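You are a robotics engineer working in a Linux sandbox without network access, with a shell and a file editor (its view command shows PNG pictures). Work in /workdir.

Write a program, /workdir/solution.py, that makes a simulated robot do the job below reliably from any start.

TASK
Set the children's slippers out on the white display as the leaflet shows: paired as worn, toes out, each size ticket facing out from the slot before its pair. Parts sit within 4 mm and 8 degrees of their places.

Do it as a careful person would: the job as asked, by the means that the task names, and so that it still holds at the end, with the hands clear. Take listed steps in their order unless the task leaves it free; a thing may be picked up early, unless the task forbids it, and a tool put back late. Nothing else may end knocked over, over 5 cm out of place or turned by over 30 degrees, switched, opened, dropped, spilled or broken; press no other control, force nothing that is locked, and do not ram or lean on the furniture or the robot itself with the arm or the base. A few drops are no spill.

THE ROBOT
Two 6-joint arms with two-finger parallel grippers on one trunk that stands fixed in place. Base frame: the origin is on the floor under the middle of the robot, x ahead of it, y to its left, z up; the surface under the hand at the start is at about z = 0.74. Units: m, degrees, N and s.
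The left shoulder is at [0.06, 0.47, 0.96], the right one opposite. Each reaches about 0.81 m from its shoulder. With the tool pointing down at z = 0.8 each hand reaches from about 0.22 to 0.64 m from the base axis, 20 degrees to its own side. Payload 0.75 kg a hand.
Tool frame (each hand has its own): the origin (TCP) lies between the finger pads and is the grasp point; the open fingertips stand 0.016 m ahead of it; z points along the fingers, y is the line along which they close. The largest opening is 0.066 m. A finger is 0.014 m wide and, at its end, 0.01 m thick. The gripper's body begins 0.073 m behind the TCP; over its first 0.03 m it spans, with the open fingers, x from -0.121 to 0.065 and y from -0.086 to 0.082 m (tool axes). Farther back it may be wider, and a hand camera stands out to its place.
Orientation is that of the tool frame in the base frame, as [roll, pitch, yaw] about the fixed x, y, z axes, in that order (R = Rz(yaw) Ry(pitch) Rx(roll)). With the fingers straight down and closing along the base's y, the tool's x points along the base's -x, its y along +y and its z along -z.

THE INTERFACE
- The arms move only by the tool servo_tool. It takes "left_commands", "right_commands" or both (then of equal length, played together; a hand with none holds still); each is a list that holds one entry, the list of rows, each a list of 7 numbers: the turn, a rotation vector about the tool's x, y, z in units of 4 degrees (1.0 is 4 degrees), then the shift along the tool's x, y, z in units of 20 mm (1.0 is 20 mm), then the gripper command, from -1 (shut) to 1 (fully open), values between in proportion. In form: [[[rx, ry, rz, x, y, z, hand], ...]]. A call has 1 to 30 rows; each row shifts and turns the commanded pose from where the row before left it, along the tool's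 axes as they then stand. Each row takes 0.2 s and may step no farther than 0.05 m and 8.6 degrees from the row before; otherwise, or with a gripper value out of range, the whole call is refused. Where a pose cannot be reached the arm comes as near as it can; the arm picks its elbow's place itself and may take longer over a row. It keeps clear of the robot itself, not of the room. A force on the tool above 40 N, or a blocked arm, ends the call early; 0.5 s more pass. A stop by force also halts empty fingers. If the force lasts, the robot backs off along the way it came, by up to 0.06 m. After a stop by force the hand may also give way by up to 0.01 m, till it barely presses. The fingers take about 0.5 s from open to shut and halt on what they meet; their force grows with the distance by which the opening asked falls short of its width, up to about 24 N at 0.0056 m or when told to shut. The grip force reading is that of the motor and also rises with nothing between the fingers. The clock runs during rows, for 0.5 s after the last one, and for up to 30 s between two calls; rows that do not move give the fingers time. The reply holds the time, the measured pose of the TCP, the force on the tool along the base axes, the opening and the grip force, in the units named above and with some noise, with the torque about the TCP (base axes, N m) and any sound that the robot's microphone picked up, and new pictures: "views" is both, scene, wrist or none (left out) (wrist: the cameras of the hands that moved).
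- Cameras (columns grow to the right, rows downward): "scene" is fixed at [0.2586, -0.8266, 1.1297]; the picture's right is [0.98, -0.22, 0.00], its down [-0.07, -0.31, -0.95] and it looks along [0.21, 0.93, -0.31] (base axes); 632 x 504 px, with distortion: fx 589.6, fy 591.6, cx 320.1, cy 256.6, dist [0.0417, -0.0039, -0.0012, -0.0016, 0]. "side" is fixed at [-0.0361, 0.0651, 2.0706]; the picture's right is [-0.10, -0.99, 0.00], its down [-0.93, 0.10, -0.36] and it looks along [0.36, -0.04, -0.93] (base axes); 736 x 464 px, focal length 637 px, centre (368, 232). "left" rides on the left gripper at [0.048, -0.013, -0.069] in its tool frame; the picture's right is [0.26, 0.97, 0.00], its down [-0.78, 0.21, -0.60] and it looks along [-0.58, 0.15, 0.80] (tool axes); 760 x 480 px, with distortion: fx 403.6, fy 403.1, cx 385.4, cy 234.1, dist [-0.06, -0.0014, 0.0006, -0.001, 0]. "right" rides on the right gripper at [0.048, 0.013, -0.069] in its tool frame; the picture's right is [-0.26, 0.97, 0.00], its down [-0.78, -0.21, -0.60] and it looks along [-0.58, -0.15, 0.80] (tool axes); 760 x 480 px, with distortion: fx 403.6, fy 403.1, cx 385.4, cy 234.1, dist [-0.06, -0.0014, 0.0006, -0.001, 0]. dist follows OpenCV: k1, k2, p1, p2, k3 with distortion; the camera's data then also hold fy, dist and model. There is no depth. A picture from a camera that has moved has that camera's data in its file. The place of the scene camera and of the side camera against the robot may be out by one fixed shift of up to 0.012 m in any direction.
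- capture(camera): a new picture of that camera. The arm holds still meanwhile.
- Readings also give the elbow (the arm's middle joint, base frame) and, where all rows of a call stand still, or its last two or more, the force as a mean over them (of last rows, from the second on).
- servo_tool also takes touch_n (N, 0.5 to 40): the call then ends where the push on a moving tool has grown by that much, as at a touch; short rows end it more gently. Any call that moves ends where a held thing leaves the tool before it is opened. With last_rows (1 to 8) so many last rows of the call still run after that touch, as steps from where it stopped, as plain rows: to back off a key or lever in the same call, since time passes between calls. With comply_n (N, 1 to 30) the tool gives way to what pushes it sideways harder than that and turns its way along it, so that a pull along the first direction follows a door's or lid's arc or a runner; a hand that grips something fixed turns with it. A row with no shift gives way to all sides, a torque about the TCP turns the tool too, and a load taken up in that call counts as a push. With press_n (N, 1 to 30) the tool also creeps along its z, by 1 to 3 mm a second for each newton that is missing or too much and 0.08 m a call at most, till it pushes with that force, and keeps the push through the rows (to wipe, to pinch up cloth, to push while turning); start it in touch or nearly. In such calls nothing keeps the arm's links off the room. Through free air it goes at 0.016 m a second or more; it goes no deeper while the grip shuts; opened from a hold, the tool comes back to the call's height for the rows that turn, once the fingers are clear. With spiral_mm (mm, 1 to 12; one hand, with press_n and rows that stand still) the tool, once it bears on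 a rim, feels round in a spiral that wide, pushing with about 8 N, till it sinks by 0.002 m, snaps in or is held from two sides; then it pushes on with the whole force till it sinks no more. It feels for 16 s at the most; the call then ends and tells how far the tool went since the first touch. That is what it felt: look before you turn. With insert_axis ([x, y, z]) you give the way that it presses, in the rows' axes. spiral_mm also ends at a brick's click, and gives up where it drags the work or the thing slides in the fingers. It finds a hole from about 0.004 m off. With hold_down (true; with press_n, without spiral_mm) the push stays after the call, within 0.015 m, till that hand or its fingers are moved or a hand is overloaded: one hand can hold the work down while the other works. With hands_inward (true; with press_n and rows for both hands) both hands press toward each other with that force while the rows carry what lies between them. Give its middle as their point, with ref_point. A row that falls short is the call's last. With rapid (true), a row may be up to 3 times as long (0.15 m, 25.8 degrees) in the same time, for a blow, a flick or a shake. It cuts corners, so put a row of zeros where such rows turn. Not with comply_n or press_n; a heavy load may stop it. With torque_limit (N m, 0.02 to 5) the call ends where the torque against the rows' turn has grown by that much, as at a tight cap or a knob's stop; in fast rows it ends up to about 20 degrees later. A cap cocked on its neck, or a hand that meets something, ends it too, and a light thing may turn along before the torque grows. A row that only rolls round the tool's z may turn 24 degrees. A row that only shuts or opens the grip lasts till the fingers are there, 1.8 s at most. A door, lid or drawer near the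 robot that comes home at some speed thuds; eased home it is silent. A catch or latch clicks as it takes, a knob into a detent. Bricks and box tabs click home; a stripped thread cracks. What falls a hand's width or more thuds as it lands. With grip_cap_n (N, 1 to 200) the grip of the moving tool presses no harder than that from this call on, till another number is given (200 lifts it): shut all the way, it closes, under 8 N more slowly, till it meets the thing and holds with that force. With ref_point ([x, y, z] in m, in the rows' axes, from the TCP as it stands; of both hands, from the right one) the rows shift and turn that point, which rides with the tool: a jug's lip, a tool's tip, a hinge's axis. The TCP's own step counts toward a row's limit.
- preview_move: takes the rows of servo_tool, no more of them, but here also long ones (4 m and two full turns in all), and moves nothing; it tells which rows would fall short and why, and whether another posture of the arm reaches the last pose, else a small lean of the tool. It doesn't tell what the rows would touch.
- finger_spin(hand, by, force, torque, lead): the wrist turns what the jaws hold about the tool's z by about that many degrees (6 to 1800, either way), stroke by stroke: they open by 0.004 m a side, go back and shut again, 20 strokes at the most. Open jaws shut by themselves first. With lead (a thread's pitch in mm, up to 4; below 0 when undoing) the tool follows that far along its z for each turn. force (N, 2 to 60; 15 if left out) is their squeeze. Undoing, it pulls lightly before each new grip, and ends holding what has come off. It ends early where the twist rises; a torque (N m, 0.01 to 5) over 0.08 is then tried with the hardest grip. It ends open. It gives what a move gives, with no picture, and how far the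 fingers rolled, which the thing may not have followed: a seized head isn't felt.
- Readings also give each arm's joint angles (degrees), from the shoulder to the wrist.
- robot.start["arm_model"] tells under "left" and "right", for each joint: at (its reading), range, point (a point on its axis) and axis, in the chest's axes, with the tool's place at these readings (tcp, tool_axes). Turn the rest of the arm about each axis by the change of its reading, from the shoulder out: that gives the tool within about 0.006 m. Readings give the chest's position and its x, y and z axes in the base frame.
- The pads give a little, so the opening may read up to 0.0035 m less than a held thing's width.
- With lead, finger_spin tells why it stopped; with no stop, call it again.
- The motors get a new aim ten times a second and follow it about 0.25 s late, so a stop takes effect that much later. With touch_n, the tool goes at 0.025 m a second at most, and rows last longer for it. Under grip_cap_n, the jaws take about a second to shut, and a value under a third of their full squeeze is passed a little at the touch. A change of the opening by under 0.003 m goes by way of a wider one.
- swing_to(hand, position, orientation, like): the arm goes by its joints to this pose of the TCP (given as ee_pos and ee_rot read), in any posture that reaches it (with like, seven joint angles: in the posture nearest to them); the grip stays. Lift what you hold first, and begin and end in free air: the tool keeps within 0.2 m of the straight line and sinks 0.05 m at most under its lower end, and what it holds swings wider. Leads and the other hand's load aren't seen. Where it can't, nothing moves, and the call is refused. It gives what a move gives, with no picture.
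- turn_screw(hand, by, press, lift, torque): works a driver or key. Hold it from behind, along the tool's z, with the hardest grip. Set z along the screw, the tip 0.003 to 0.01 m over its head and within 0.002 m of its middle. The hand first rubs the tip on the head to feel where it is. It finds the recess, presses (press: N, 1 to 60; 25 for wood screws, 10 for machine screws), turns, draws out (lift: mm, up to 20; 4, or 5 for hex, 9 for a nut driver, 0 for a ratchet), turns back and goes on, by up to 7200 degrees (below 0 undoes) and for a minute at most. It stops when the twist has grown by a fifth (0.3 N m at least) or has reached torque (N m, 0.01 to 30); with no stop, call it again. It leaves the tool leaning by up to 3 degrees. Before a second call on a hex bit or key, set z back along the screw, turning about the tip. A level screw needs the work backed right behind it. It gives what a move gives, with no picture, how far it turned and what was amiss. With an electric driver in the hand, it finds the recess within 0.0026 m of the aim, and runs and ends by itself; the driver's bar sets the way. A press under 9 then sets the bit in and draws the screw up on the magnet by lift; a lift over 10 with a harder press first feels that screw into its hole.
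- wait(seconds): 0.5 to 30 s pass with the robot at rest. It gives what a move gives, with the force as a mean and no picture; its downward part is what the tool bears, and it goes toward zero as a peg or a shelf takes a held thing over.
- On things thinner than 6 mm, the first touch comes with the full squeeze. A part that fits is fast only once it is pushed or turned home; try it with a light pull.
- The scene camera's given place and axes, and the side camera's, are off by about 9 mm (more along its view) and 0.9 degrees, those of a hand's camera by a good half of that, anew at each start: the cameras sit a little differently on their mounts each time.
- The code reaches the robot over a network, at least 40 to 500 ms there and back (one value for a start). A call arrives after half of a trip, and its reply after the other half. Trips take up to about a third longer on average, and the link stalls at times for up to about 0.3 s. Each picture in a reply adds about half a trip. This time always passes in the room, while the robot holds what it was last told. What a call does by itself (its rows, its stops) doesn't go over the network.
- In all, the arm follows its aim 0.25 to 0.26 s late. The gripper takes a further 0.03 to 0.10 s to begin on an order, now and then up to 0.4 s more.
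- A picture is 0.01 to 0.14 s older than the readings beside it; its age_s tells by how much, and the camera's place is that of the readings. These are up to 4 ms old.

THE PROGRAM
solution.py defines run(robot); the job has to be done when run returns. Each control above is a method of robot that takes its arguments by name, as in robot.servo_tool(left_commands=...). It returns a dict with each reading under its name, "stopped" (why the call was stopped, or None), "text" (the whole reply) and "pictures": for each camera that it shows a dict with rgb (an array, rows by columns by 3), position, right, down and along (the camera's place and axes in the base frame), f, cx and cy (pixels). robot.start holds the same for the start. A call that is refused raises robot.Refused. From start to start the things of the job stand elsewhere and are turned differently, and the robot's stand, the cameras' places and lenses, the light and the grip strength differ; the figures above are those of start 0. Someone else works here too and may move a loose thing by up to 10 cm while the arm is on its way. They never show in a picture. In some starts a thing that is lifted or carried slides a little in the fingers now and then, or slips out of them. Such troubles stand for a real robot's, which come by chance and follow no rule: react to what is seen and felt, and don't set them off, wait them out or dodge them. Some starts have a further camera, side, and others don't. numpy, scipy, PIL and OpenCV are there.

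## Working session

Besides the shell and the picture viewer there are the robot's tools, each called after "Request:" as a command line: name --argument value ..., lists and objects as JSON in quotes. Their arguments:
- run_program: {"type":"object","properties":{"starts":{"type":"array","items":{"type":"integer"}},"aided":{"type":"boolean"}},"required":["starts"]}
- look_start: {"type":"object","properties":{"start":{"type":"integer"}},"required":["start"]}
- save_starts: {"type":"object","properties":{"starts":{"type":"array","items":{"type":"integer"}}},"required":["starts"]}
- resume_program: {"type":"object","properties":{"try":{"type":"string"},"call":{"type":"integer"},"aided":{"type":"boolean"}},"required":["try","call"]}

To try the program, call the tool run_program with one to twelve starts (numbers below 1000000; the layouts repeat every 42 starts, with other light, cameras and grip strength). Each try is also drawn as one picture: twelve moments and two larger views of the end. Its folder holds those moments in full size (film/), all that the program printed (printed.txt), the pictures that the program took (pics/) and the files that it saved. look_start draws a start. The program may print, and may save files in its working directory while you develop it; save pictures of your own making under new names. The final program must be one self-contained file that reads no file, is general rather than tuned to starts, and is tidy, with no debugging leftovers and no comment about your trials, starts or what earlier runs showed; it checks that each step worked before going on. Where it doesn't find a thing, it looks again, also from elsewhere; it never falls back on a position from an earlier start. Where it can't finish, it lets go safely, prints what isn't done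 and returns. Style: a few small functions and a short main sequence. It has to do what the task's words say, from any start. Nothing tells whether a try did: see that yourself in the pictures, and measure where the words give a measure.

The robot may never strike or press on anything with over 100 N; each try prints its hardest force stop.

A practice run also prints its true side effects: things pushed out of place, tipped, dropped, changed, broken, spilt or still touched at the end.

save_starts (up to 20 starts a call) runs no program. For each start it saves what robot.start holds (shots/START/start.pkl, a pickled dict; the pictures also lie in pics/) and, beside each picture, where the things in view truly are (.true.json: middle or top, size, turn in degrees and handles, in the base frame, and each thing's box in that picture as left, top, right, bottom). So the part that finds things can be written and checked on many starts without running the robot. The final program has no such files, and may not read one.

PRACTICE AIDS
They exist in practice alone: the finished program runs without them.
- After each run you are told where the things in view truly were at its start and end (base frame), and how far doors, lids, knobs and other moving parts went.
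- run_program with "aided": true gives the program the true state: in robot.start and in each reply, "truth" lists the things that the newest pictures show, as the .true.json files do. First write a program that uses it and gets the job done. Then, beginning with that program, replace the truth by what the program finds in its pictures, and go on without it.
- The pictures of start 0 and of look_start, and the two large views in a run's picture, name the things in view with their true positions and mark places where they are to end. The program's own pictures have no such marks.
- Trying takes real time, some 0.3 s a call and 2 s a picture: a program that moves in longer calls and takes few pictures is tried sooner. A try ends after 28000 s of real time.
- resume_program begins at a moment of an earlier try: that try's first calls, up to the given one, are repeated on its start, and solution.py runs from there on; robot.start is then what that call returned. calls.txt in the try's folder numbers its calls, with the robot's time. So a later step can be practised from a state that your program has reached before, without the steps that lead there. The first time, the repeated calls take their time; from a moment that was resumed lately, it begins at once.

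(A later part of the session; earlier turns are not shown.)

Request:
run_program --starts '[73,74,75,76,77,79]'

```text
start 73: the program ran to its end; ended at 1485 s after 707 calls; force stops 0; side effects: none; picture: runs/035_start73/film.png
truly, at the start (base frame, m): small right-foot pink mule middle [0.39, 0.192, 0.765], turned -94.0 degrees; small left-foot pink mule middle [0.394, -0.099, 0.765], turned 97.0 degrees; pink size ticket middle [0.672, -0.409, 0.767], turned -104.0 degrees; small right-foot purple rabbit slipper middle [0.396, -0.292, 0.768], turned 86.0 degrees; small left-foot purple rabbit slipper middle [0.392, -0.001, 0.768], turned -85.0 degrees; purple size ticket middle [0.602, -0.391, 0.767], turned -104.0 degrees; small right-foot black cat slipper middle [0.395, -0.196, 0.769], turned -92.0 degrees; small left-foot black cat slipper middle [0.389, 0.289, 0.77], turned 95.0 degrees; black size ticket middle [0.707, -0.418, 0.767], turned -104.0 degrees; small right-foot grey bear slipper middle [0.391, 0.096, 0.773], turned 89.0 degrees; small left-foot grey bear slipper middle [0.397, -0.389, 0.773], turned -87.0 degrees; grey size ticket middle [0.637, -0.4, 0.767], turned -104.0 degrees; long carton tray middle [0.393, -0.05, 0.753], turned -89.0 degrees; red-dot baby slipper middle [0.36, 0.425, 0.756], turned -87.0 degrees
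truly, at the end (base frame, m): small right-foot pink mule middle [0.603, 0.299, 0.791], turned -96.0 degrees; small left-foot pink mule middle [0.605, 0.225, 0.791], turned -84.0 degrees; pink size ticket middle [0.507, 0.262, 0.765], turned -90.0 degrees; small right-foot purple rabbit slipper middle [0.606, 0.142, 0.794], turned -93.0 degrees; small left-foot purple rabbit slipper middle [0.605, 0.067, 0.794], turned -86.0 degrees; purple size ticket middle [0.507, 0.104, 0.765], turned -90.0 degrees; small right-foot black cat slipper middle [0.606, -0.015, 0.795], turned -93.0 degrees; small left-foot black cat slipper middle [0.606, -0.092, 0.796], turned -87.0 degrees; black size ticket middle [0.506, -0.054, 0.765], turned -90.0 degrees; small right-foot grey bear slipper middle [0.605, -0.173, 0.799], turned -93.0 degrees; small left-foot grey bear slipper middle [0.606, -0.248, 0.799], turned -88.0 degrees; grey size ticket middle [0.505, -0.212, 0.765], turned -90.0 degrees; pink gift box right front ear middle [0.312, 0.583, 0.741], turned to -0.0 degrees (shut 90.0, open 0.0); yellow scent wick middle [0.41, -0.6, 0.762], turned 90.0 degrees; red-dot baby slipper middle [0.36, 0.425, 0.756], turned -87.0 degrees; pink gift box right wall top middle [0.403, 0.542, 0.741], turned to 0.0 degrees (shut 90.0, open 0.0)
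truly, parts that move: pink gift box right front ear turns from 90 (shut) to 0 (open) degrees: -0 at the start, -0 to -0 on the way, -0 at the end; pink gift box right wall top turns from 90 (shut) to 0 (open) degrees: 0 at the start, 0 to 0 on the way, 0 at the end; pink gift box right outer wall turns from 90 (shut) to 0 (open) degrees: 0 at the start, 0 to 0 on the way, 0 at the end; pink gift box right inner wall turns from 90 (shut) to 0 (open) degrees: 0 at the start, 0 to 0 on the way, 0 at the end; pink gift box right back ear turns from 90 (shut) to 0 (open) degrees: 0 at the start, 0 to 0 on the way, 0 at the end; pink gift box right lid wing turns from 90 (shut) to 0 (open) degrees: 0 at the start, 0 to 0 on the way, 0 at the end
All slippers and tickets are in place.

start 74: the program ran to its end; ended at 1333 s after 718 calls; force stops 0; side effects: none; picture: runs/035_start74/film.png
truly, at the start (base frame, m): small right-foot pink mule middle [0.37, 0.188, 0.765], turned -95.0 degrees; small left-foot pink mule middle [0.37, -0.103, 0.765], turned 96.0 degrees; pink size ticket middle [0.684, -0.387, 0.767], turned -88.0 degrees; small right-foot purple rabbit slipper middle [0.37, -0.296, 0.768], turned 85.0 degrees; small left-foot purple rabbit slipper middle [0.37, -0.005, 0.768], turned -86.0 degrees; purple size ticket middle [0.612, -0.39, 0.767], turned -88.0 degrees; small right-foot black cat slipper middle [0.37, -0.2, 0.769], turned -93.0 degrees; small left-foot black cat slipper middle [0.37, 0.285, 0.77], turned 94.0 degrees; black size ticket middle [0.72, -0.386, 0.767], turned -88.0 degrees; small right-foot grey bear slipper middle [0.37, 0.092, 0.773], turned 88.0 degrees; small left-foot grey bear slipper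 middle [0.37, -0.393, 0.773], turned -88.0 degrees; grey size ticket middle [0.648, -0.389, 0.767], turned -88.0 degrees; green scent jar middle [0.4, -0.69, 0.77], turned -91.0 degrees; yellow scent wick middle [0.41, -0.6, 0.762], turned 90.0 degrees; yellow scent jar middle [0.495, -0.69, 0.77], turned -80.0 degrees; tester base middle [0.48, -0.87, 0.754], turned -90.0 degrees
truly, at the end (base frame, m): small right-foot pink mule middle [0.604, 0.299, 0.791], turned -96.0 degrees; small left-foot pink mule middle [0.605, 0.226, 0.791], turned -84.0 degrees; pink size ticket middle [0.506, 0.262, 0.765], turned -90.0 degrees; small right-foot purple rabbit slipper middle [0.604, 0.142, 0.794], turned -93.0 degrees; small left-foot purple rabbit slipper middle [0.606, 0.066, 0.794], turned -86.0 degrees; purple size ticket middle [0.507, 0.104, 0.765], turned -90.0 degrees; small right-foot black cat slipper middle [0.605, -0.015, 0.795], turned -93.0 degrees; small left-foot black cat slipper middle [0.605, -0.091, 0.796], turned -87.0 degrees; black size ticket middle [0.507, -0.054, 0.765], turned -90.0 degrees; small right-foot grey bear slipper middle [0.607, -0.174, 0.799], turned -97.0 degrees; small left-foot grey bear slipper middle [0.606, -0.25, 0.799], turned -88.0 degrees; grey size ticket middle [0.506, -0.212, 0.765], turned -90.0 degrees; yellow scent wick middle [0.41, -0.6, 0.762], turned 90.0 degrees; red-dot baby slipper middle [0.36, 0.425, 0.756], turned -87.0 degrees; pink gift box right wall top middle [0.403, 0.542, 0.741], turned to 0.0 degrees (shut 90.0, open 0.0); pink gift box right inner wall middle [0.403, 0.509, 0.741], turned to 0.0 degrees (shut 90.0, open 0.0)
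truly, parts that move: pink gift box right front ear turns from 90 (shut) to 0 (open) degrees: -0 at the start, -0 to -0 on the way, -0 at the end; pink gift box right wall top turns from 90 (shut) to 0 (open) degrees: 0 at the start, 0 to 0 on the way, 0 at the end; pink gift box right inner wall turns from 90 (shut) to 0 (open) degrees: 0 at the start, 0 to 0 on the way, 0 at the end; pink gift box right outer wall turns from 90 (shut) to 0 (open) degrees: 0 at the start, 0 to 0 on the way, 0 at the end; pink gift box right back ear turns from 90 (shut) to 0 (open) degrees: 0 at the start, 0 to 0 on the way, 0 at the end; pink gift box right lid wing turns from 90 (shut) to 0 (open) degrees: 0 at the start, 0 to 0 on the way, 0 at the end
All slippers and tickets are in place.

start 75: the program ran to its end; ended at 1596 s after 688 calls; force stops 0; side effects: none; picture: runs/035_start75/film.png
truly, at the start (base frame, m): small right-foot pink mule middle [0.383, 0.257, 0.765], turned -95.0 degrees; small left-foot pink mule middle [0.381, -0.034, 0.765], turned 96.0 degrees; pink size ticket middle [0.638, -0.328, 0.767], turned -68.0 degrees; small right-foot purple rabbit slipper middle [0.38, -0.228, 0.768], turned 85.0 degrees; small left-foot purple rabbit slipper middle [0.382, 0.063, 0.768], turned -86.0 degrees; purple size ticket middle [0.571, -0.355, 0.767], turned -68.0 degrees; small right-foot black cat slipper middle [0.381, -0.131, 0.769], turned -93.0 degrees; small left-foot black cat slipper middle [0.384, 0.354, 0.77], turned 94.0 degrees; black size ticket middle [0.671, -0.315, 0.767], turned -68.0 degrees; small right-foot grey bear slipper middle [0.382, 0.16, 0.773], turned 88.0 degrees; small left-foot grey bear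 slipper middle [0.379, -0.325, 0.773], turned -88.0 degrees; grey size ticket middle [0.604, -0.342, 0.767], turned -68.0 degrees; long carton tray middle [0.382, 0.015, 0.753], turned -90.0 degrees; ticket holder middle [0.621, -0.335, 0.75], turned -68.0 degrees; yellow scent wick middle [0.41, -0.55, 0.762], turned 90.0 degrees; purple scent wick middle [0.495, -0.55, 0.762], turned 90.0 degrees
truly, at the end (base frame, m): small right-foot pink mule middle [0.605, 0.348, 0.791], turned -96.0 degrees; small left-foot pink mule middle [0.603, 0.275, 0.791], turned -84.0 degrees; pink size ticket middle [0.506, 0.312, 0.765], turned -90.0 degrees; small right-foot purple rabbit slipper middle [0.606, 0.191, 0.794], turned -93.0 degrees; small left-foot purple rabbit slipper middle [0.605, 0.117, 0.794], turned -87.0 degrees; purple size ticket middle [0.506, 0.154, 0.765], turned -90.0 degrees; small right-foot black cat slipper middle [0.606, 0.034, 0.795], turned -94.0 degrees; small left-foot black cat slipper middle [0.606, -0.041, 0.796], turned -87.0 degrees; black size ticket middle [0.507, -0.004, 0.765], turned -90.0 degrees; small right-foot grey bear slipper middle [0.606, -0.125, 0.799], turned -93.0 degrees; small left-foot grey bear slipper middle [0.606, -0.199, 0.799], turned -89.0 degrees; grey size ticket middle [0.506, -0.162, 0.765], turned -90.0 degrees; red-dot baby slipper middle [0.36, 0.475, 0.756], turned -87.0 degrees; yellow scent wick middle [0.41, -0.55, 0.762], turned 90.0 degrees; pink gift box right front ear middle [0.312, 0.633, 0.741], turned to -0.0 degrees (shut 90.0, open 0.0); green scent jar middle [0.4, -0.64, 0.77], turned -91.0 degrees
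truly, parts that move: pink gift box right front ear turns from 90 (shut) to 0 (open) degrees: -0 at the start, -0 to -0 on the way, -0 at the end; pink gift box right inner wall turns from 90 (shut) to 0 (open) degrees: 0 at the start, 0 to 0 on the way, 0 at the end; pink gift box right wall top turns from 90 (shut) to 0 (open) degrees: 0 at the start, 0 to 0 on the way, 0 at the end; pink gift box right back ear turns from 90 (shut) to 0 (open) degrees: 0 at the start, 0 to 0 on the way, 0 at the end; pink gift box right outer wall turns from 90 (shut) to 0 (open) degrees: 0 at the start, 0 to 0 on the way, 0 at the end; pink gift box right lid wing turns from 90 (shut) to 0 (open) degrees: 0 at the start, 0 to 0 on the way, 0 at the end
Setback: the left black slipper seems to have been moved.
Setback: the left black slipper is not where it was.
All slippers and tickets are in place.

start 76: the program ran to its end; ended at 1603 s after 857 calls; force stops 0; side effects: none; picture: runs/035_start76/film.png
truly, at the start (base frame, m): small right-foot pink mule middle [0.38, 0.241, 0.765], turned -96.0 degrees; small left-foot pink mule middle [0.376, -0.05, 0.765], turned 95.0 degrees; pink size ticket middle [0.736, -0.319, 0.767], turned -60.0 degrees; small right-foot purple rabbit slipper middle [0.373, -0.244, 0.768], turned 84.0 degrees; small left-foot purple rabbit slipper middle [0.377, 0.047, 0.768], turned -87.0 degrees; purple size ticket middle [0.674, -0.355, 0.767], turned -60.0 degrees; small right-foot black cat slipper middle [0.374, -0.147, 0.769], turned -94.0 degrees; small left-foot black cat slipper middle [0.381, 0.338, 0.77], turned 93.0 degrees; black size ticket middle [0.767, -0.301, 0.767], turned -60.0 degrees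; small right-foot grey bear slipper middle [0.378, 0.144, 0.773], turned 87.0 degrees; small left-foot grey bear slipper middle [0.372, -0.341, 0.773], turned -89.0 degrees; grey size ticket middle [0.705, -0.337, 0.767], turned -60.0 degrees; long carton tray middle [0.376, -0.002, 0.753], turned -91.0 degrees; green scent jar middle [0.4, -0.64, 0.77], turned -91.0 degrees; yellow scent wick middle [0.41, -0.55, 0.762], turned 90.0 degrees; yellow scent jar middle [0.495, -0.64, 0.77], turned -80.0 degrees
truly, at the end (base frame, m): small right-foot pink mule middle [0.604, 0.349, 0.791], turned -94.0 degrees; small left-foot pink mule middle [0.606, 0.275, 0.791], turned -84.0 degrees; pink size ticket middle [0.507, 0.312, 0.765], turned -90.0 degrees; small right-foot purple rabbit slipper middle [0.606, 0.19, 0.794], turned -94.0 degrees; small left-foot purple rabbit slipper middle [0.605, 0.116, 0.794], turned -86.0 degrees; purple size ticket middle [0.506, 0.154, 0.765], turned -91.0 degrees; small right-foot black cat slipper middle [0.607, 0.032, 0.795], turned -93.0 degrees; small left-foot black cat slipper middle [0.605, -0.042, 0.796], turned -87.0 degrees; black size ticket middle [0.507, -0.004, 0.765], turned -90.0 degrees; small right-foot grey bear slipper middle [0.605, -0.125, 0.799], turned -92.0 degrees; small left-foot grey bear slipper middle [0.605, -0.2, 0.799], turned -88.0 degrees; grey size ticket middle [0.506, -0.162, 0.765], turned -90.0 degrees; yellow scent wick middle [0.41, -0.55, 0.762], turned 90.0 degrees; red-dot baby slipper middle [0.36, 0.475, 0.756], turned -87.0 degrees; green scent jar middle [0.4, -0.64, 0.77], turned -91.0 degrees; pink gift box right front ear middle [0.312, 0.633, 0.741], turned to -0.0 degrees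 (shut 90.0, open 0.0)
truly, parts that move: pink gift box right front ear turns from 90 (shut) to 0 (open) degrees: -0 at the start, -0 to -0 on the way, -0 at the end; pink gift box right inner wall turns from 90 (shut) to 0 (open) degrees: 0 at the start, 0 to 0 on the way, 0 at the end; pink gift box right wall top turns from 90 (shut) to 0 (open) degrees: 0 at the start, 0 to 0 on the way, 0 at the end; pink gift box right back ear turns from 90 (shut) to 0 (open) degrees: 0 at the start, 0 to 0 on the way, 0 at the end; pink gift box right outer wall turns from 90 (shut) to 0 (open) degrees: 0 at the start, 0 to 0 on the way, 0 at the end; pink gift box right lid wing turns from 90 (shut) to 0 (open) degrees: 0 at the start, 0 to 0 on the way, 0 at the end
Setback: the left arm was stopped: stopped in row 14 (left hand): the held thing left the tool; the commanded pose is now the measured one.
Setback: the left arm was stopped: stopped in row 9 (left hand): the held thing left the tool; the commanded pose is now the measured one.
Setback: the left arm was stopped: stopped in row 8 (left hand): the held thing left the tool; the commanded pose is now the measured one.
All slippers and tickets are in place.

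start 77: the program ran to its end; ended at 1354 s after 708 calls; force stops 0; side effects: none; picture: runs/035_start77/film.png
truly, at the start (base frame, m): small right-foot pink mule middle [0.374, 0.262, 0.765], turned -95.0 degrees; small left-foot pink mule middle [0.376, -0.029, 0.765], turned 96.0 degrees; pink size ticket middle [0.634, -0.329, 0.767], turned -93.0 degrees; small right-foot purple rabbit slipper middle [0.378, -0.223, 0.768], turned 85.0 degrees; small left-foot purple rabbit slipper middle [0.375, 0.068, 0.768], turned -86.0 degrees; purple size ticket middle [0.562, -0.325, 0.767], turned -93.0 degrees; small right-foot black cat slipper middle [0.377, -0.126, 0.769], turned -93.0 degrees; small left-foot black cat slipper middle [0.373, 0.359, 0.77], turned 94.0 degrees; black size ticket middle [0.67, -0.331, 0.767], turned -93.0 degrees; small right-foot grey bear slipper middle [0.374, 0.165, 0.773], turned 88.0 degrees; small left-foot grey bear slipper middle [0.378, -0.32, 0.773], turned -88.0 degrees; grey size ticket middle [0.598, -0.327, 0.767], turned -93.0 degrees; long carton tray middle [0.376, 0.019, 0.753], turned -90.0 degrees
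truly, at the end (base frame, m): small right-foot pink mule middle [0.605, 0.349, 0.791], turned -96.0 degrees; small left-foot pink mule middle [0.606, 0.275, 0.791], turned -85.0 degrees; pink size ticket middle [0.507, 0.312, 0.765], turned -90.0 degrees; small right-foot purple rabbit slipper middle [0.605, 0.191, 0.794], turned -94.0 degrees; small left-foot purple rabbit slipper middle [0.605, 0.117, 0.794], turned -86.0 degrees; purple size ticket middle [0.507, 0.154, 0.765], turned -90.0 degrees; small right-foot black cat slipper middle [0.606, 0.034, 0.795], turned -93.0 degrees; small left-foot black cat slipper middle [0.605, -0.041, 0.796], turned -87.0 degrees; black size ticket middle [0.507, -0.004, 0.765], turned -90.0 degrees; small right-foot grey bear slipper middle [0.606, -0.123, 0.799], turned -92.0 degrees; small left-foot grey bear slipper middle [0.605, -0.199, 0.799], turned -88.0 degrees; grey size ticket middle [0.506, -0.162, 0.765], turned -90.0 degrees; yellow scent wick middle [0.41, -0.55, 0.762], turned 90.0 degrees; red-dot baby slipper middle [0.36, 0.475, 0.756], turned -87.0 degrees; pink gift box right front ear middle [0.312, 0.633, 0.741], turned to -0.0 degrees (shut 90.0, open 0.0); green scent jar middle [0.4, -0.64, 0.77], turned -91.0 degrees
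truly, parts that move: pink gift box right front ear turns from 90 (shut) to 0 (open) degrees: -0 at the start, -0 to -0 on the way, -0 at the end; pink gift box right inner wall turns from 90 (shut) to 0 (open) degrees: 0 at the start, 0 to 0 on the way, 0 at the end; pink gift box right wall top turns from 90 (shut) to 0 (open) degrees: 0 at the start, 0 to 0 on the way, 0 at the end; pink gift box right back ear turns from 90 (shut) to 0 (open) degrees: 0 at the start, 0 to 0 on the way, 0 at the end; pink gift box right outer wall turns from 90 (shut) to 0 (open) degrees: 0 at the start, 0 to 0 on the way, 0 at the end; pink gift box right lid wing turns from 90 (shut) to 0 (open) degrees: 0 at the start, 0 to 0 on the way, 0 at the end
Setback: the right arm was stopped: stopped in row 11 (right hand): the held thing left the tool; the commanded pose is now the measured one.
Setback: the right purple slipper seems to have been moved.
Setback: the right purple slipper is not where it was.
All slippers and tickets are in place.

start 79: the program ran to its end; ended at 1278 s after 675 calls; force stops 0; side effects: none; picture: runs/035_start79/film.png
truly, at the start (base frame, m): small right-foot pink mule middle [0.392, 0.253, 0.765], turned -97.0 degrees; small left-foot pink mule middle [0.381, -0.037, 0.765], turned 94.0 degrees; pink size ticket middle [0.723, -0.365, 0.767], turned -86.0 degrees; small right-foot purple rabbit slipper middle [0.373, -0.231, 0.768], turned 83.0 degrees; small left-foot purple rabbit slipper middle [0.384, 0.06, 0.768], turned -88.0 degrees; purple size ticket middle [0.651, -0.37, 0.767], turned -86.0 degrees; small right-foot black cat slipper middle [0.377, -0.134, 0.769], turned -95.0 degrees; small left-foot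 black cat slipper middle [0.395, 0.35, 0.77], turned 92.0 degrees; black size ticket middle [0.758, -0.362, 0.767], turned -86.0 degrees; small right-foot grey bear slipper middle [0.388, 0.157, 0.773], turned 86.0 degrees; small left-foot grey bear slipper middle [0.37, -0.328, 0.773], turned -90.0 degrees; grey size ticket middle [0.687, -0.367, 0.767], turned -86.0 degrees; long carton tray middle [0.383, 0.011, 0.753], turned -92.0 degrees; red-dot baby slipper middle [0.36, 0.475, 0.756], turned -87.0 degrees
truly, at the end (base frame, m): small right-foot pink mule middle [0.605, 0.348, 0.791], turned -96.0 degrees; small left-foot pink mule middle [0.607, 0.274, 0.791], turned -85.0 degrees; pink size ticket middle [0.507, 0.312, 0.765], turned -90.0 degrees; small right-foot purple rabbit slipper middle [0.607, 0.192, 0.794], turned -93.0 degrees; small left-foot purple rabbit slipper middle [0.607, 0.116, 0.794], turned -85.0 degrees; purple size ticket middle [0.507, 0.155, 0.765], turned -90.0 degrees; small right-foot black cat slipper middle [0.603, 0.033, 0.795], turned -93.0 degrees; small left-foot black cat slipper middle [0.606, -0.041, 0.796], turned -87.0 degrees; black size ticket middle [0.506, -0.004, 0.765], turned -90.0 degrees; small right-foot grey bear slipper middle [0.604, -0.123, 0.799], turned -93.0 degrees; small left-foot grey bear slipper middle [0.606, -0.199, 0.799], turned -89.0 degrees; grey size ticket middle [0.507, -0.162, 0.765], turned -90.0 degrees; red-dot baby slipper middle [0.36, 0.475, 0.756], turned -87.0 degrees; yellow scent wick middle [0.41, -0.55, 0.762], turned 90.0 degrees; pink gift box right front ear middle [0.312, 0.633, 0.741], turned to -0.0 degrees (shut 90.0, open 0.0); green scent jar middle [0.4, -0.64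, 0.77], turned -91.0 degrees
truly, parts that move: pink gift box right front ear turns from 90 (shut) to 0 (open) degrees: -0 at the start, -0 to -0 on the way, -0 at the end; pink gift box right inner wall turns from 90 (shut) to 0 (open) degrees: 0 at the start, 0 to 0 on the way, 0 at the end; pink gift box right wall top turns from 90 (shut) to 0 (open) degrees: 0 at the start, 0 to 0 on the way, 0 at the end; pink gift box right back ear turns from 90 (shut) to 0 (open) degrees: 0 at the start, 0 to 0 on the way, 0 at the end; pink gift box right outer wall turns from 90 (shut) to 0 (open) degrees: 0 at the start, 0 to 0 on the way, 0 at the end; pink gift box right lid wing turns from 90 (shut) to 0 (open) degrees: 0 at the start, 0 to 0 on the way, 0 at the end
All slippers and tickets are in place.
```

```bash
cd /workdir && ls && wc -l solution.py && (cat src/[a-y]_*.py | diff - solution.py && echo same)
```

```text
T007.npy
bench
dev0.py
dev1.py
dev2.py
disp.npy
disp17.pkl
drops.json
err0.pkl
gauge_1.pkl
gauge_24.pkl
hull.pkl
leaf.npy
leaf.pkl
lib0.py
lib1.py
mk.sh
pics
runs
sc17.pkl
shape.pkl
shape2.pkl
shots
solution.py
src
src_bak1
src_bak2
src_bak3
src_bak4
src_bak5
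src_bak6
src_bak7
src_bak8
src_bak9
start0
tmp.txt
tools
tour_things.pkl
v
x1.py
x2.py
x3.py
x4.py
x5.py
1742 solution.py
same
```

Request:
run_program --starts '[80,81,86,87,101,111]' --aided false

```text
start 80: the program ran to its end; ended at 1449 s after 749 calls; force stops 0; side effects: none; picture: runs/036_start80/film.png
truly, at the start (base frame, m): small right-foot pink mule middle [0.394, 0.259, 0.765], turned -96.0 degrees; small left-foot pink mule middle [0.388, -0.032, 0.765], turned 95.0 degrees; pink size ticket middle [0.664, -0.336, 0.767], turned -74.0 degrees; small right-foot purple rabbit slipper middle [0.384, -0.226, 0.768], turned 84.0 degrees; small left-foot purple rabbit slipper middle [0.39, 0.065, 0.768], turned -87.0 degrees; purple size ticket middle [0.595, -0.356, 0.767], turned -74.0 degrees; small right-foot black cat slipper middle [0.386, -0.129, 0.769], turned -94.0 degrees; small left-foot black cat slipper middle [0.396, 0.356, 0.77], turned 93.0 degrees; black size ticket middle [0.699, -0.326, 0.767], turned -74.0 degrees; small right-foot grey bear slipper middle [0.392, 0.162, 0.773], turned 87.0 degrees; small left-foot grey bear slipper middle [0.382, -0.322, 0.773], turned -89.0 degrees; grey size ticket middle [0.63, -0.346, 0.767], turned -74.0 degrees; long carton tray middle [0.389, 0.017, 0.753], turned -91.0 degrees; red-dot baby slipper middle [0.36, 0.475, 0.756], turned -87.0 degrees
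truly, at the end (base frame, m): small right-foot pink mule middle [0.605, 0.348, 0.791], turned -96.0 degrees; small left-foot pink mule middle [0.606, 0.275, 0.791], turned -84.0 degrees; pink size ticket middle [0.506, 0.312, 0.765], turned -90.0 degrees; small right-foot purple rabbit slipper middle [0.605, 0.191, 0.794], turned -93.0 degrees; small left-foot purple rabbit slipper middle [0.606, 0.116, 0.794], turned -87.0 degrees; purple size ticket middle [0.506, 0.154, 0.765], turned -90.0 degrees; small right-foot black cat slipper middle [0.605, 0.033, 0.795], turned -93.0 degrees; small left-foot black cat slipper middle [0.607, -0.04, 0.796], turned -87.0 degrees; black size ticket middle [0.507, -0.003, 0.765], turned -90.0 degrees; small right-foot grey bear slipper middle [0.606, -0.124, 0.799], turned -92.0 degrees; small left-foot grey bear slipper middle [0.607, -0.197, 0.799], turned -88.0 degrees; grey size ticket middle [0.506, -0.162, 0.765], turned -90.0 degrees; yellow scent wick middle [0.41, -0.55, 0.762], turned 90.0 degrees; red-dot baby slipper middle [0.36, 0.475, 0.756], turned -87.0 degrees; pink gift box right front ear middle [0.312, 0.633, 0.741], turned to -0.0 degrees (shut 90.0, open 0.0); green scent jar middle [0.4, -0.64, 0.77], turned -91.0 degrees
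truly, parts that move: pink gift box right front ear turns from 90 (shut) to 0 (open) degrees: -0 at the start, -0 to -0 on the way, -0 at the end; pink gift box right inner wall turns from 90 (shut) to 0 (open) degrees: 0 at the start, 0 to 0 on the way, 0 at the end; pink gift box right wall top turns from 90 (shut) to 0 (open) degrees: 0 at the start, 0 to 0 on the way, 0 at the end; pink gift box right back ear turns from 90 (shut) to 0 (open) degrees: 0 at the start, 0 to 0 on the way, 0 at the end; pink gift box right outer wall turns from 90 (shut) to 0 (open) degrees: 0 at the start, 0 to 0 on the way, 0 at the end; pink gift box right lid wing turns from 90 (shut) to 0 (open) degrees: 0 at the start, 0 to 0 on the way, 0 at the end
Setback: the left arm was stopped: stopped in row 8 (left hand): the held thing left the tool; the commanded pose is now the measured one.
All slippers and tickets are in place.

start 81: the program ran to its end; ended at 1304 s after 721 calls; force stops 0; side effects: none; picture: runs/036_start81/film.png
truly, at the start (base frame, m): small right-foot pink mule middle [0.371, 0.242, 0.765], turned -95.0 degrees; small left-foot pink mule middle [0.371, -0.049, 0.765], turned 96.0 degrees; pink size ticket middle [0.657, -0.316, 0.767], turned -77.0 degrees; small right-foot purple rabbit slipper middle [0.371, -0.242, 0.768], turned 85.0 degrees; small left-foot purple rabbit slipper middle [0.371, 0.049, 0.768], turned -86.0 degrees; purple size ticket middle [0.587, -0.332, 0.767], turned -77.0 degrees; small right-foot black cat slipper middle [0.371, -0.146, 0.769], turned -93.0 degrees; small left-foot black cat slipper middle [0.371, 0.339, 0.77], turned 94.0 degrees; black size ticket middle [0.692, -0.308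, 0.767], turned -77.0 degrees; small right-foot grey bear slipper middle [0.371, 0.146, 0.773], turned 88.0 degrees; small left-foot grey bear slipper middle [0.371, -0.339, 0.773], turned -88.0 degrees; grey size ticket middle [0.622, -0.324, 0.767], turned -77.0 degrees; green scent jar middle [0.4, -0.64, 0.77], turned -91.0 degrees; yellow scent jar middle [0.495, -0.64, 0.77], turned -80.0 degrees; yellow scent wick middle [0.41, -0.55, 0.762], turned 90.0 degrees; long carton tray middle [0.371, 0.0, 0.753], turned -90.0 degrees
truly, at the end (base frame, m): small right-foot pink mule middle [0.605, 0.349, 0.791], turned -96.0 degrees; small left-foot pink mule middle [0.605, 0.274, 0.791], turned -84.0 degrees; pink size ticket middle [0.507, 0.312, 0.765], turned -90.0 degrees; small right-foot purple rabbit slipper middle [0.606, 0.191, 0.794], turned -94.0 degrees; small left-foot purple rabbit slipper middle [0.605, 0.115, 0.794], turned -87.0 degrees; purple size ticket middle [0.506, 0.154, 0.765], turned -90.0 degrees; small right-foot black cat slipper middle [0.606, 0.034, 0.795], turned -93.0 degrees; small left-foot black cat slipper middle [0.607, -0.041, 0.796], turned -87.0 degrees; black size ticket middle [0.506, -0.004, 0.765], turned -90.0 degrees; small right-foot grey bear slipper middle [0.605, -0.125, 0.799], turned -91.0 degrees; small left-foot grey bear slipper middle [0.604, -0.199, 0.799], turned -89.0 degrees; grey size ticket middle [0.506, -0.162, 0.765], turned -90.0 degrees; red-dot baby slipper middle [0.36, 0.475, 0.756], turned -87.0 degrees; yellow scent wick middle [0.41, -0.55, 0.762], turned 90.0 degrees; pink gift box right front ear middle [0.312, 0.633, 0.741], turned to -0.0 degrees (shut 90.0, open 0.0); green scent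 jar middle [0.4, -0.64, 0.77], turned -91.0 degrees
truly, parts that move: pink gift box right front ear turns from 90 (shut) to 0 (open) degrees: -0 at the start, -0 to -0 on the way, -0 at the end; pink gift box right inner wall turns from 90 (shut) to 0 (open) degrees: 0 at the start, 0 to 0 on the way, 0 at the end; pink gift box right wall top turns from 90 (shut) to 0 (open) degrees: 0 at the start, 0 to 0 on the way, 0 at the end; pink gift box right back ear turns from 90 (shut) to 0 (open) degrees: 0 at the start, 0 to 0 on the way, 0 at the end; pink gift box right lid wing turns from 90 (shut) to 0 (open) degrees: 0 at the start, 0 to 0 on the way, 0 at the end; pink gift box right outer wall turns from 90 (shut) to 0 (open) degrees: 0 at the start, 0 to 0 on the way, 0 at the end
Setback: the right purple slipper seems to have been moved.
Setback: the right purple slipper is not where it was.
All slippers and tickets are in place.

start 86: the program ran to its end; ended at 1375 s after 713 calls; force stops 0; side effects: none; picture: runs/036_start86/film.png
truly, at the start (base frame, m): small right-foot pink mule middle [0.383, 0.244, 0.765], turned -97.0 degrees; small left-foot pink mule middle [0.375, -0.047, 0.765], turned 94.0 degrees; pink size ticket middle [0.686, -0.301, 0.767], turned -62.0 degrees; small right-foot purple rabbit slipper middle [0.37, -0.24, 0.768], turned 83.0 degrees; small left-foot purple rabbit slipper middle [0.377, 0.051, 0.768], turned -88.0 degrees; purple size ticket middle [0.622, -0.335, 0.767], turned -62.0 degrees; small right-foot black cat slipper middle [0.372, -0.144, 0.769], turned -95.0 degrees; small left-foot black cat slipper middle [0.386, 0.341, 0.77], turned 92.0 degrees; black size ticket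 middle [0.717, -0.285, 0.767], turned -62.0 degrees; small right-foot grey bear slipper middle [0.38, 0.148, 0.773], turned 86.0 degrees; small left-foot grey bear slipper middle [0.367, -0.337, 0.773], turned -90.0 degrees; grey size ticket middle [0.654, -0.318, 0.767], turned -62.0 degrees; long carton tray middle [0.376, 0.002, 0.753], turned -92.0 degrees
truly, at the end (base frame, m): small right-foot pink mule middle [0.606, 0.349, 0.791], turned -96.0 degrees; small left-foot pink mule middle [0.605, 0.275, 0.791], turned -84.0 degrees; pink size ticket middle [0.506, 0.312, 0.765], turned -90.0 degrees; small right-foot purple rabbit slipper middle [0.606, 0.191, 0.794], turned -93.0 degrees; small left-foot purple rabbit slipper middle [0.606, 0.116, 0.794], turned -87.0 degrees; purple size ticket middle [0.507, 0.155, 0.765], turned -90.0 degrees; small right-foot black cat slipper middle [0.606, 0.034, 0.795], turned -93.0 degrees; small left-foot black cat slipper middle [0.604, -0.042, 0.796], turned -87.0 degrees; black size ticket middle [0.507, -0.004, 0.765], turned -90.0 degrees; small right-foot grey bear slipper middle [0.605, -0.124, 0.799], turned -92.0 degrees; small left-foot grey bear slipper middle [0.605, -0.2, 0.799], turned -88.0 degrees; grey size ticket middle [0.507, -0.162, 0.765], turned -90.0 degrees; red-dot baby slipper middle [0.36, 0.475, 0.756], turned -87.0 degrees; yellow scent wick middle [0.41, -0.55, 0.762], turned 90.0 degrees; pink gift box right front ear middle [0.312, 0.633, 0.741], turned to -0.0 degrees (shut 90.0, open 0.0); green scent jar middle [0.4, -0.64, 0.77], turned -91.0 degrees
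truly, parts that move: pink gift box right front ear turns from 90 (shut) to 0 (open) degrees: -0 at the start, -0 to -0 on the way, -0 at the end; pink gift box right inner wall turns from 90 (shut) to 0 (open) degrees: 0 at the start, 0 to 0 on the way, 0 at the end; pink gift box right wall top turns from 90 (shut) to 0 (open) degrees: 0 at the start, 0 to 0 on the way, 0 at the end; pink gift box right back ear turns from 90 (shut) to 0 (open) degrees: 0 at the start, 0 to 0 on the way, 0 at the end; pink gift box right outer wall turns from 90 (shut) to 0 (open) degrees: 0 at the start, 0 to 0 on the way, 0 at the end; pink gift box right lid wing turns from 90 (shut) to 0 (open) degrees: 0 at the start, 0 to 0 on the way, 0 at the end
All slippers and tickets are in place.

start 87: the program ran to its end; ended at 1567 s after 768 calls; force stops 0; side effects: none; picture: runs/036_start87/film.png
truly, at the start (base frame, m): small right-foot pink mule middle [0.381, 0.241, 0.765], turned -94.0 degrees; small left-foot pink mule middle [0.388, -0.05, 0.765], turned 97.0 degrees; pink size ticket middle [0.696, -0.362, 0.767], turned -99.0 degrees; small right-foot purple rabbit slipper middle [0.393, -0.243, 0.768], turned 86.0 degrees; small left-foot purple rabbit slipper middle [0.386, 0.048, 0.768], turned -85.0 degrees; purple size ticket middle [0.625, -0.351, 0.767], turned -99.0 degrees; small right-foot black cat slipper middle [0.39, -0.147, 0.769], turned -92.0 degrees; small left-foot black cat slipper middle [0.379, 0.338, 0.77], turned 95.0 degrees; black size ticket middle [0.732, -0.367, 0.767], turned -99.0 degrees; small right-foot grey bear slipper middle [0.384, 0.145, 0.773], turned 89.0 degrees; small left-foot grey bear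 slipper middle [0.395, -0.34, 0.773], turned -87.0 degrees; grey size ticket middle [0.66, -0.357, 0.767], turned -99.0 degrees; green scent jar middle [0.4, -0.64, 0.77], turned -91.0 degrees; yellow scent jar middle [0.495, -0.64, 0.77], turned -80.0 degrees; yellow scent wick middle [0.41, -0.55, 0.762], turned 90.0 degrees; tester base middle [0.48, -0.82, 0.754], turned -90.0 degrees
truly, at the end (base frame, m): small right-foot pink mule middle [0.605, 0.349, 0.791], turned -96.0 degrees; small left-foot pink mule middle [0.604, 0.275, 0.791], turned -85.0 degrees; pink size ticket middle [0.506, 0.312, 0.765], turned -90.0 degrees; small right-foot purple rabbit slipper middle [0.604, 0.191, 0.794], turned -95.0 degrees; small left-foot purple rabbit slipper middle [0.607, 0.116, 0.794], turned -85.0 degrees; purple size ticket middle [0.506, 0.155, 0.765], turned -90.0 degrees; small right-foot black cat slipper middle [0.604, 0.032, 0.795], turned -93.0 degrees; small left-foot black cat slipper middle [0.606, -0.042, 0.796], turned -87.0 degrees; black size ticket middle [0.506, -0.004, 0.765], turned -90.0 degrees; small right-foot grey bear slipper middle [0.604, -0.124, 0.799], turned -91.0 degrees; small left-foot grey bear slipper middle [0.606, -0.199, 0.799], turned -89.0 degrees; grey size ticket middle [0.507, -0.162, 0.765], turned -90.0 degrees; red-dot baby slipper middle [0.36, 0.475, 0.756], turned -87.0 degrees; yellow scent wick middle [0.41, -0.55, 0.762], turned 90.0 degrees; green scent jar middle [0.4, -0.64, 0.77], turned -91.0 degrees; pink gift box right inner wall middle [0.403, 0.559, 0.741], turned to 0.0 degrees (shut 90.0, open 0.0)
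truly, parts that move: pink gift box right front ear turns from 90 (shut) to 0 (open) degrees: -0 at the start, -0 to -0 on the way, -0 at the end; pink gift box right inner wall turns from 90 (shut) to 0 (open) degrees: 0 at the start, 0 to 0 on the way, 0 at the end; pink gift box right wall top turns from 90 (shut) to 0 (open) degrees: 0 at the start, 0 to 0 on the way, 0 at the end; pink gift box right back ear turns from 90 (shut) to 0 (open) degrees: 0 at the start, 0 to 0 on the way, 0 at the end; pink gift box right lid wing turns from 90 (shut) to 0 (open) degrees: 0 at the start, 0 to 0 on the way, 0 at the end; pink gift box right outer wall turns from 90 (shut) to 0 (open) degrees: 0 at the start, 0 to 0 on the way, 0 at the end
Setback: the left arm was stopped: stopped in row 10 (left hand): the held thing left the tool; the commanded pose is now the measured one.
Setback: the left arm was stopped: stopped in row 7 (left hand): the held thing left the tool; the commanded pose is now the measured one.
All slippers and tickets are in place.

start 101: the program ran to its end; ended at 1502 s after 754 calls; force stops 0; side effects: none; picture: runs/036_start101/film.png
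truly, at the start (base frame, m): small right-foot pink mule middle [0.369, 0.246, 0.765], turned -95.0 degrees; small left-foot pink mule middle [0.371, -0.045, 0.765], turned 96.0 degrees; pink size ticket middle [0.644, -0.358, 0.767], turned -91.0 degrees; small right-foot purple rabbit slipper middle [0.372, -0.238, 0.768], turned 85.0 degrees; small left-foot purple rabbit slipper middle [0.371, 0.052, 0.768], turned -86.0 degrees; purple size ticket middle [0.572, -0.357, 0.767], turned -91.0 degrees; small right-foot black cat slipper middle [0.372, -0.142, 0.769], turned -93.0 degrees; small left-foot black cat slipper middle [0.369, 0.343, 0.77], turned 94.0 degrees; black size ticket middle [0.68, -0.359, 0.767], turned -91.0 degrees; small right-foot grey bear slipper middle [0.37, 0.15, 0.773], turned 88.0 degrees; small left-foot grey bear slipper middle [0.373, -0.335, 0.773], turned -88.0 degrees; grey size ticket middle [0.608, -0.358, 0.767], turned -91.0 degrees; green scent jar middle [0.4, -0.64, 0.77], turned -91.0 degrees; yellow scent jar middle [0.495, -0.64, 0.77], turned -80.0 degrees; yellow scent wick middle [0.41, -0.55, 0.762], turned 90.0 degrees; tester base middle [0.48, -0.82, 0.754], turned -90.0 degrees
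truly, at the end (base frame, m): small right-foot pink mule middle [0.604, 0.349, 0.791], turned -96.0 degrees; small left-foot pink mule middle [0.605, 0.276, 0.791], turned -84.0 degrees; pink size ticket middle [0.507, 0.312, 0.765], turned -90.0 degrees; small right-foot purple rabbit slipper middle [0.608, 0.191, 0.794], turned -94.0 degrees; small left-foot purple rabbit slipper middle [0.606, 0.117, 0.794], turned -87.0 degrees; purple size ticket middle [0.506, 0.154, 0.765], turned -90.0 degrees; small right-foot black cat slipper middle [0.606, 0.034, 0.795], turned -93.0 degrees; small left-foot black cat slipper middle [0.605, -0.042, 0.796], turned -88.0 degrees; black size ticket middle [0.507, -0.004, 0.765], turned -90.0 degrees; small right-foot grey bear slipper middle [0.605, -0.125, 0.799], turned -92.0 degrees; small left-foot grey bear slipper middle [0.607, -0.201, 0.799], turned -87.0 degrees; grey size ticket middle [0.506, -0.163, 0.765], turned -90.0 degrees; red-dot baby slipper middle [0.36, 0.475, 0.756], turned -87.0 degrees; yellow scent wick middle [0.41, -0.55, 0.762], turned 90.0 degrees; pink gift box right front ear middle [0.312, 0.633, 0.741], turned to -0.0 degrees (shut 90.0, open 0.0); green scent jar middle [0.4, -0.64, 0.77], turned -91.0 degrees
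truly, parts that move: pink gift box right front ear turns from 90 (shut) to 0 (open) degrees: -0 at the start, -0 to -0 on the way, -0 at the end; pink gift box right inner wall turns from 90 (shut) to 0 (open) degrees: 0 at the start, 0 to 0 on the way, 0 at the end; pink gift box right wall top turns from 90 (shut) to 0 (open) degrees: 0 at the start, 0 to 0 on the way, 0 at the end; pink gift box right back ear turns from 90 (shut) to 0 (open) degrees: 0 at the start, 0 to 0 on the way, 0 at the end; pink gift box right lid wing turns from 90 (shut) to 0 (open) degrees: 0 at the start, 0 to 0 on the way, 0 at the end; pink gift box right outer wall turns from 90 (shut) to 0 (open) degrees: 0 at the start, 0 to 0 on the way, 0 at the end
Setback: the left arm was stopped: stopped in row 9 (left hand): the held thing left the tool; the commanded pose is now the measured one.
All slippers and tickets are in place.

start 111: the program ran to its end; ended at 1615 s after 758 calls; force stops 0; side effects: none; picture: runs/036_start111/film.png
truly, at the start (base frame, m): small right-foot pink mule middle [0.398, 0.248, 0.765], turned 100.0 degrees; small left-foot pink mule middle [0.416, -0.044, 0.765], turned 96.0 degrees; pink size ticket middle [0.69, -0.348, 0.767], turned -95.0 degrees; small right-foot purple rabbit slipper middle [0.416, -0.237, 0.768], turned 85.0 degrees; small left-foot purple rabbit slipper middle [0.416, 0.054, 0.768], turned -86.0 degrees; purple size ticket middle [0.618, -0.341, 0.767], turned -95.0 degrees; small right-foot black cat slipper middle [0.416, -0.141, 0.769], turned -93.0 degrees; small left-foot black cat slipper middle [0.416, 0.344, 0.77], turned 94.0 degrees; black size ticket middle [0.725, -0.351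, 0.767], turned -95.0 degrees; small right-foot grey bear slipper middle [0.416, 0.151, 0.773], turned 88.0 degrees; small left-foot grey bear slipper middle [0.416, -0.334, 0.773], turned -88.0 degrees; grey size ticket middle [0.654, -0.344, 0.767], turned -95.0 degrees; green scent jar middle [0.45, -0.64, 0.77], turned -91.0 degrees; yellow scent wick middle [0.46, -0.55, 0.762], turned 90.0 degrees; long carton tray middle [0.416, 0.005, 0.753], turned -90.0 degrees; yellow scent jar middle [0.545, -0.64, 0.77], turned -80.0 degrees
truly, at the end (base frame, m): small right-foot pink mule middle [0.655, 0.348, 0.791], turned -96.0 degrees; small left-foot pink mule middle [0.654, 0.274, 0.791], turned -84.0 degrees; pink size ticket middle [0.557, 0.312, 0.765], turned -90.0 degrees; small right-foot purple rabbit slipper middle [0.657, 0.191, 0.794], turned -94.0 degrees; small left-foot purple rabbit slipper middle [0.656, 0.115, 0.794], turned -86.0 degrees; purple size ticket middle [0.557, 0.154, 0.765], turned -90.0 degrees; small right-foot black cat slipper middle [0.654, 0.033, 0.795], turned -94.0 degrees; small left-foot black cat slipper middle [0.656, -0.041, 0.796], turned -87.0 degrees; black size ticket middle [0.557, -0.003, 0.765], turned -90.0 degrees; small right-foot grey bear slipper middle [0.656, -0.124, 0.799], turned -92.0 degrees; small left-foot grey bear slipper middle [0.656, -0.199, 0.799], turned -88.0 degrees; grey size ticket middle [0.555, -0.161, 0.765], turned -90.0 degrees; red-dot baby slipper middle [0.41, 0.475, 0.756], turned -87.0 degrees; pink gift box right front ear middle [0.362, 0.633, 0.741], turned to -0.0 degrees (shut 90.0, open 0.0); yellow scent wick middle [0.46, -0.55, 0.762], turned 90.0 degrees; pink gift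 box right inner wall middle [0.453, 0.559, 0.741], turned to 0.0 degrees (shut 90.0, open 0.0)
truly, parts that move: pink gift box right front ear turns from 90 (shut) to 0 (open) degrees: -0 at the start, -0 to -0 on the way, -0 at the end; pink gift box right inner wall turns from 90 (shut) to 0 (open) degrees: 0 at the start, 0 to 0 on the way, 0 at the end; pink gift box right wall top turns from 90 (shut) to 0 (open) degrees: 0 at the start, 0 to 0 on the way, 0 at the end; pink gift box right outer wall turns from 90 (shut) to 0 (open) degrees: 0 at the start, 0 to 0 on the way, 0 at the end; pink gift box right back ear turns from 90 (shut) to 0 (open) degrees: 0 at the start, 0 to 0 on the way, 0 at the end; pink gift box right lid wing turns from 90 (shut) to 0 (open) degrees: 0 at the start, 0 to 0 on the way, 0 at the end
All slippers and tickets are in place.
```

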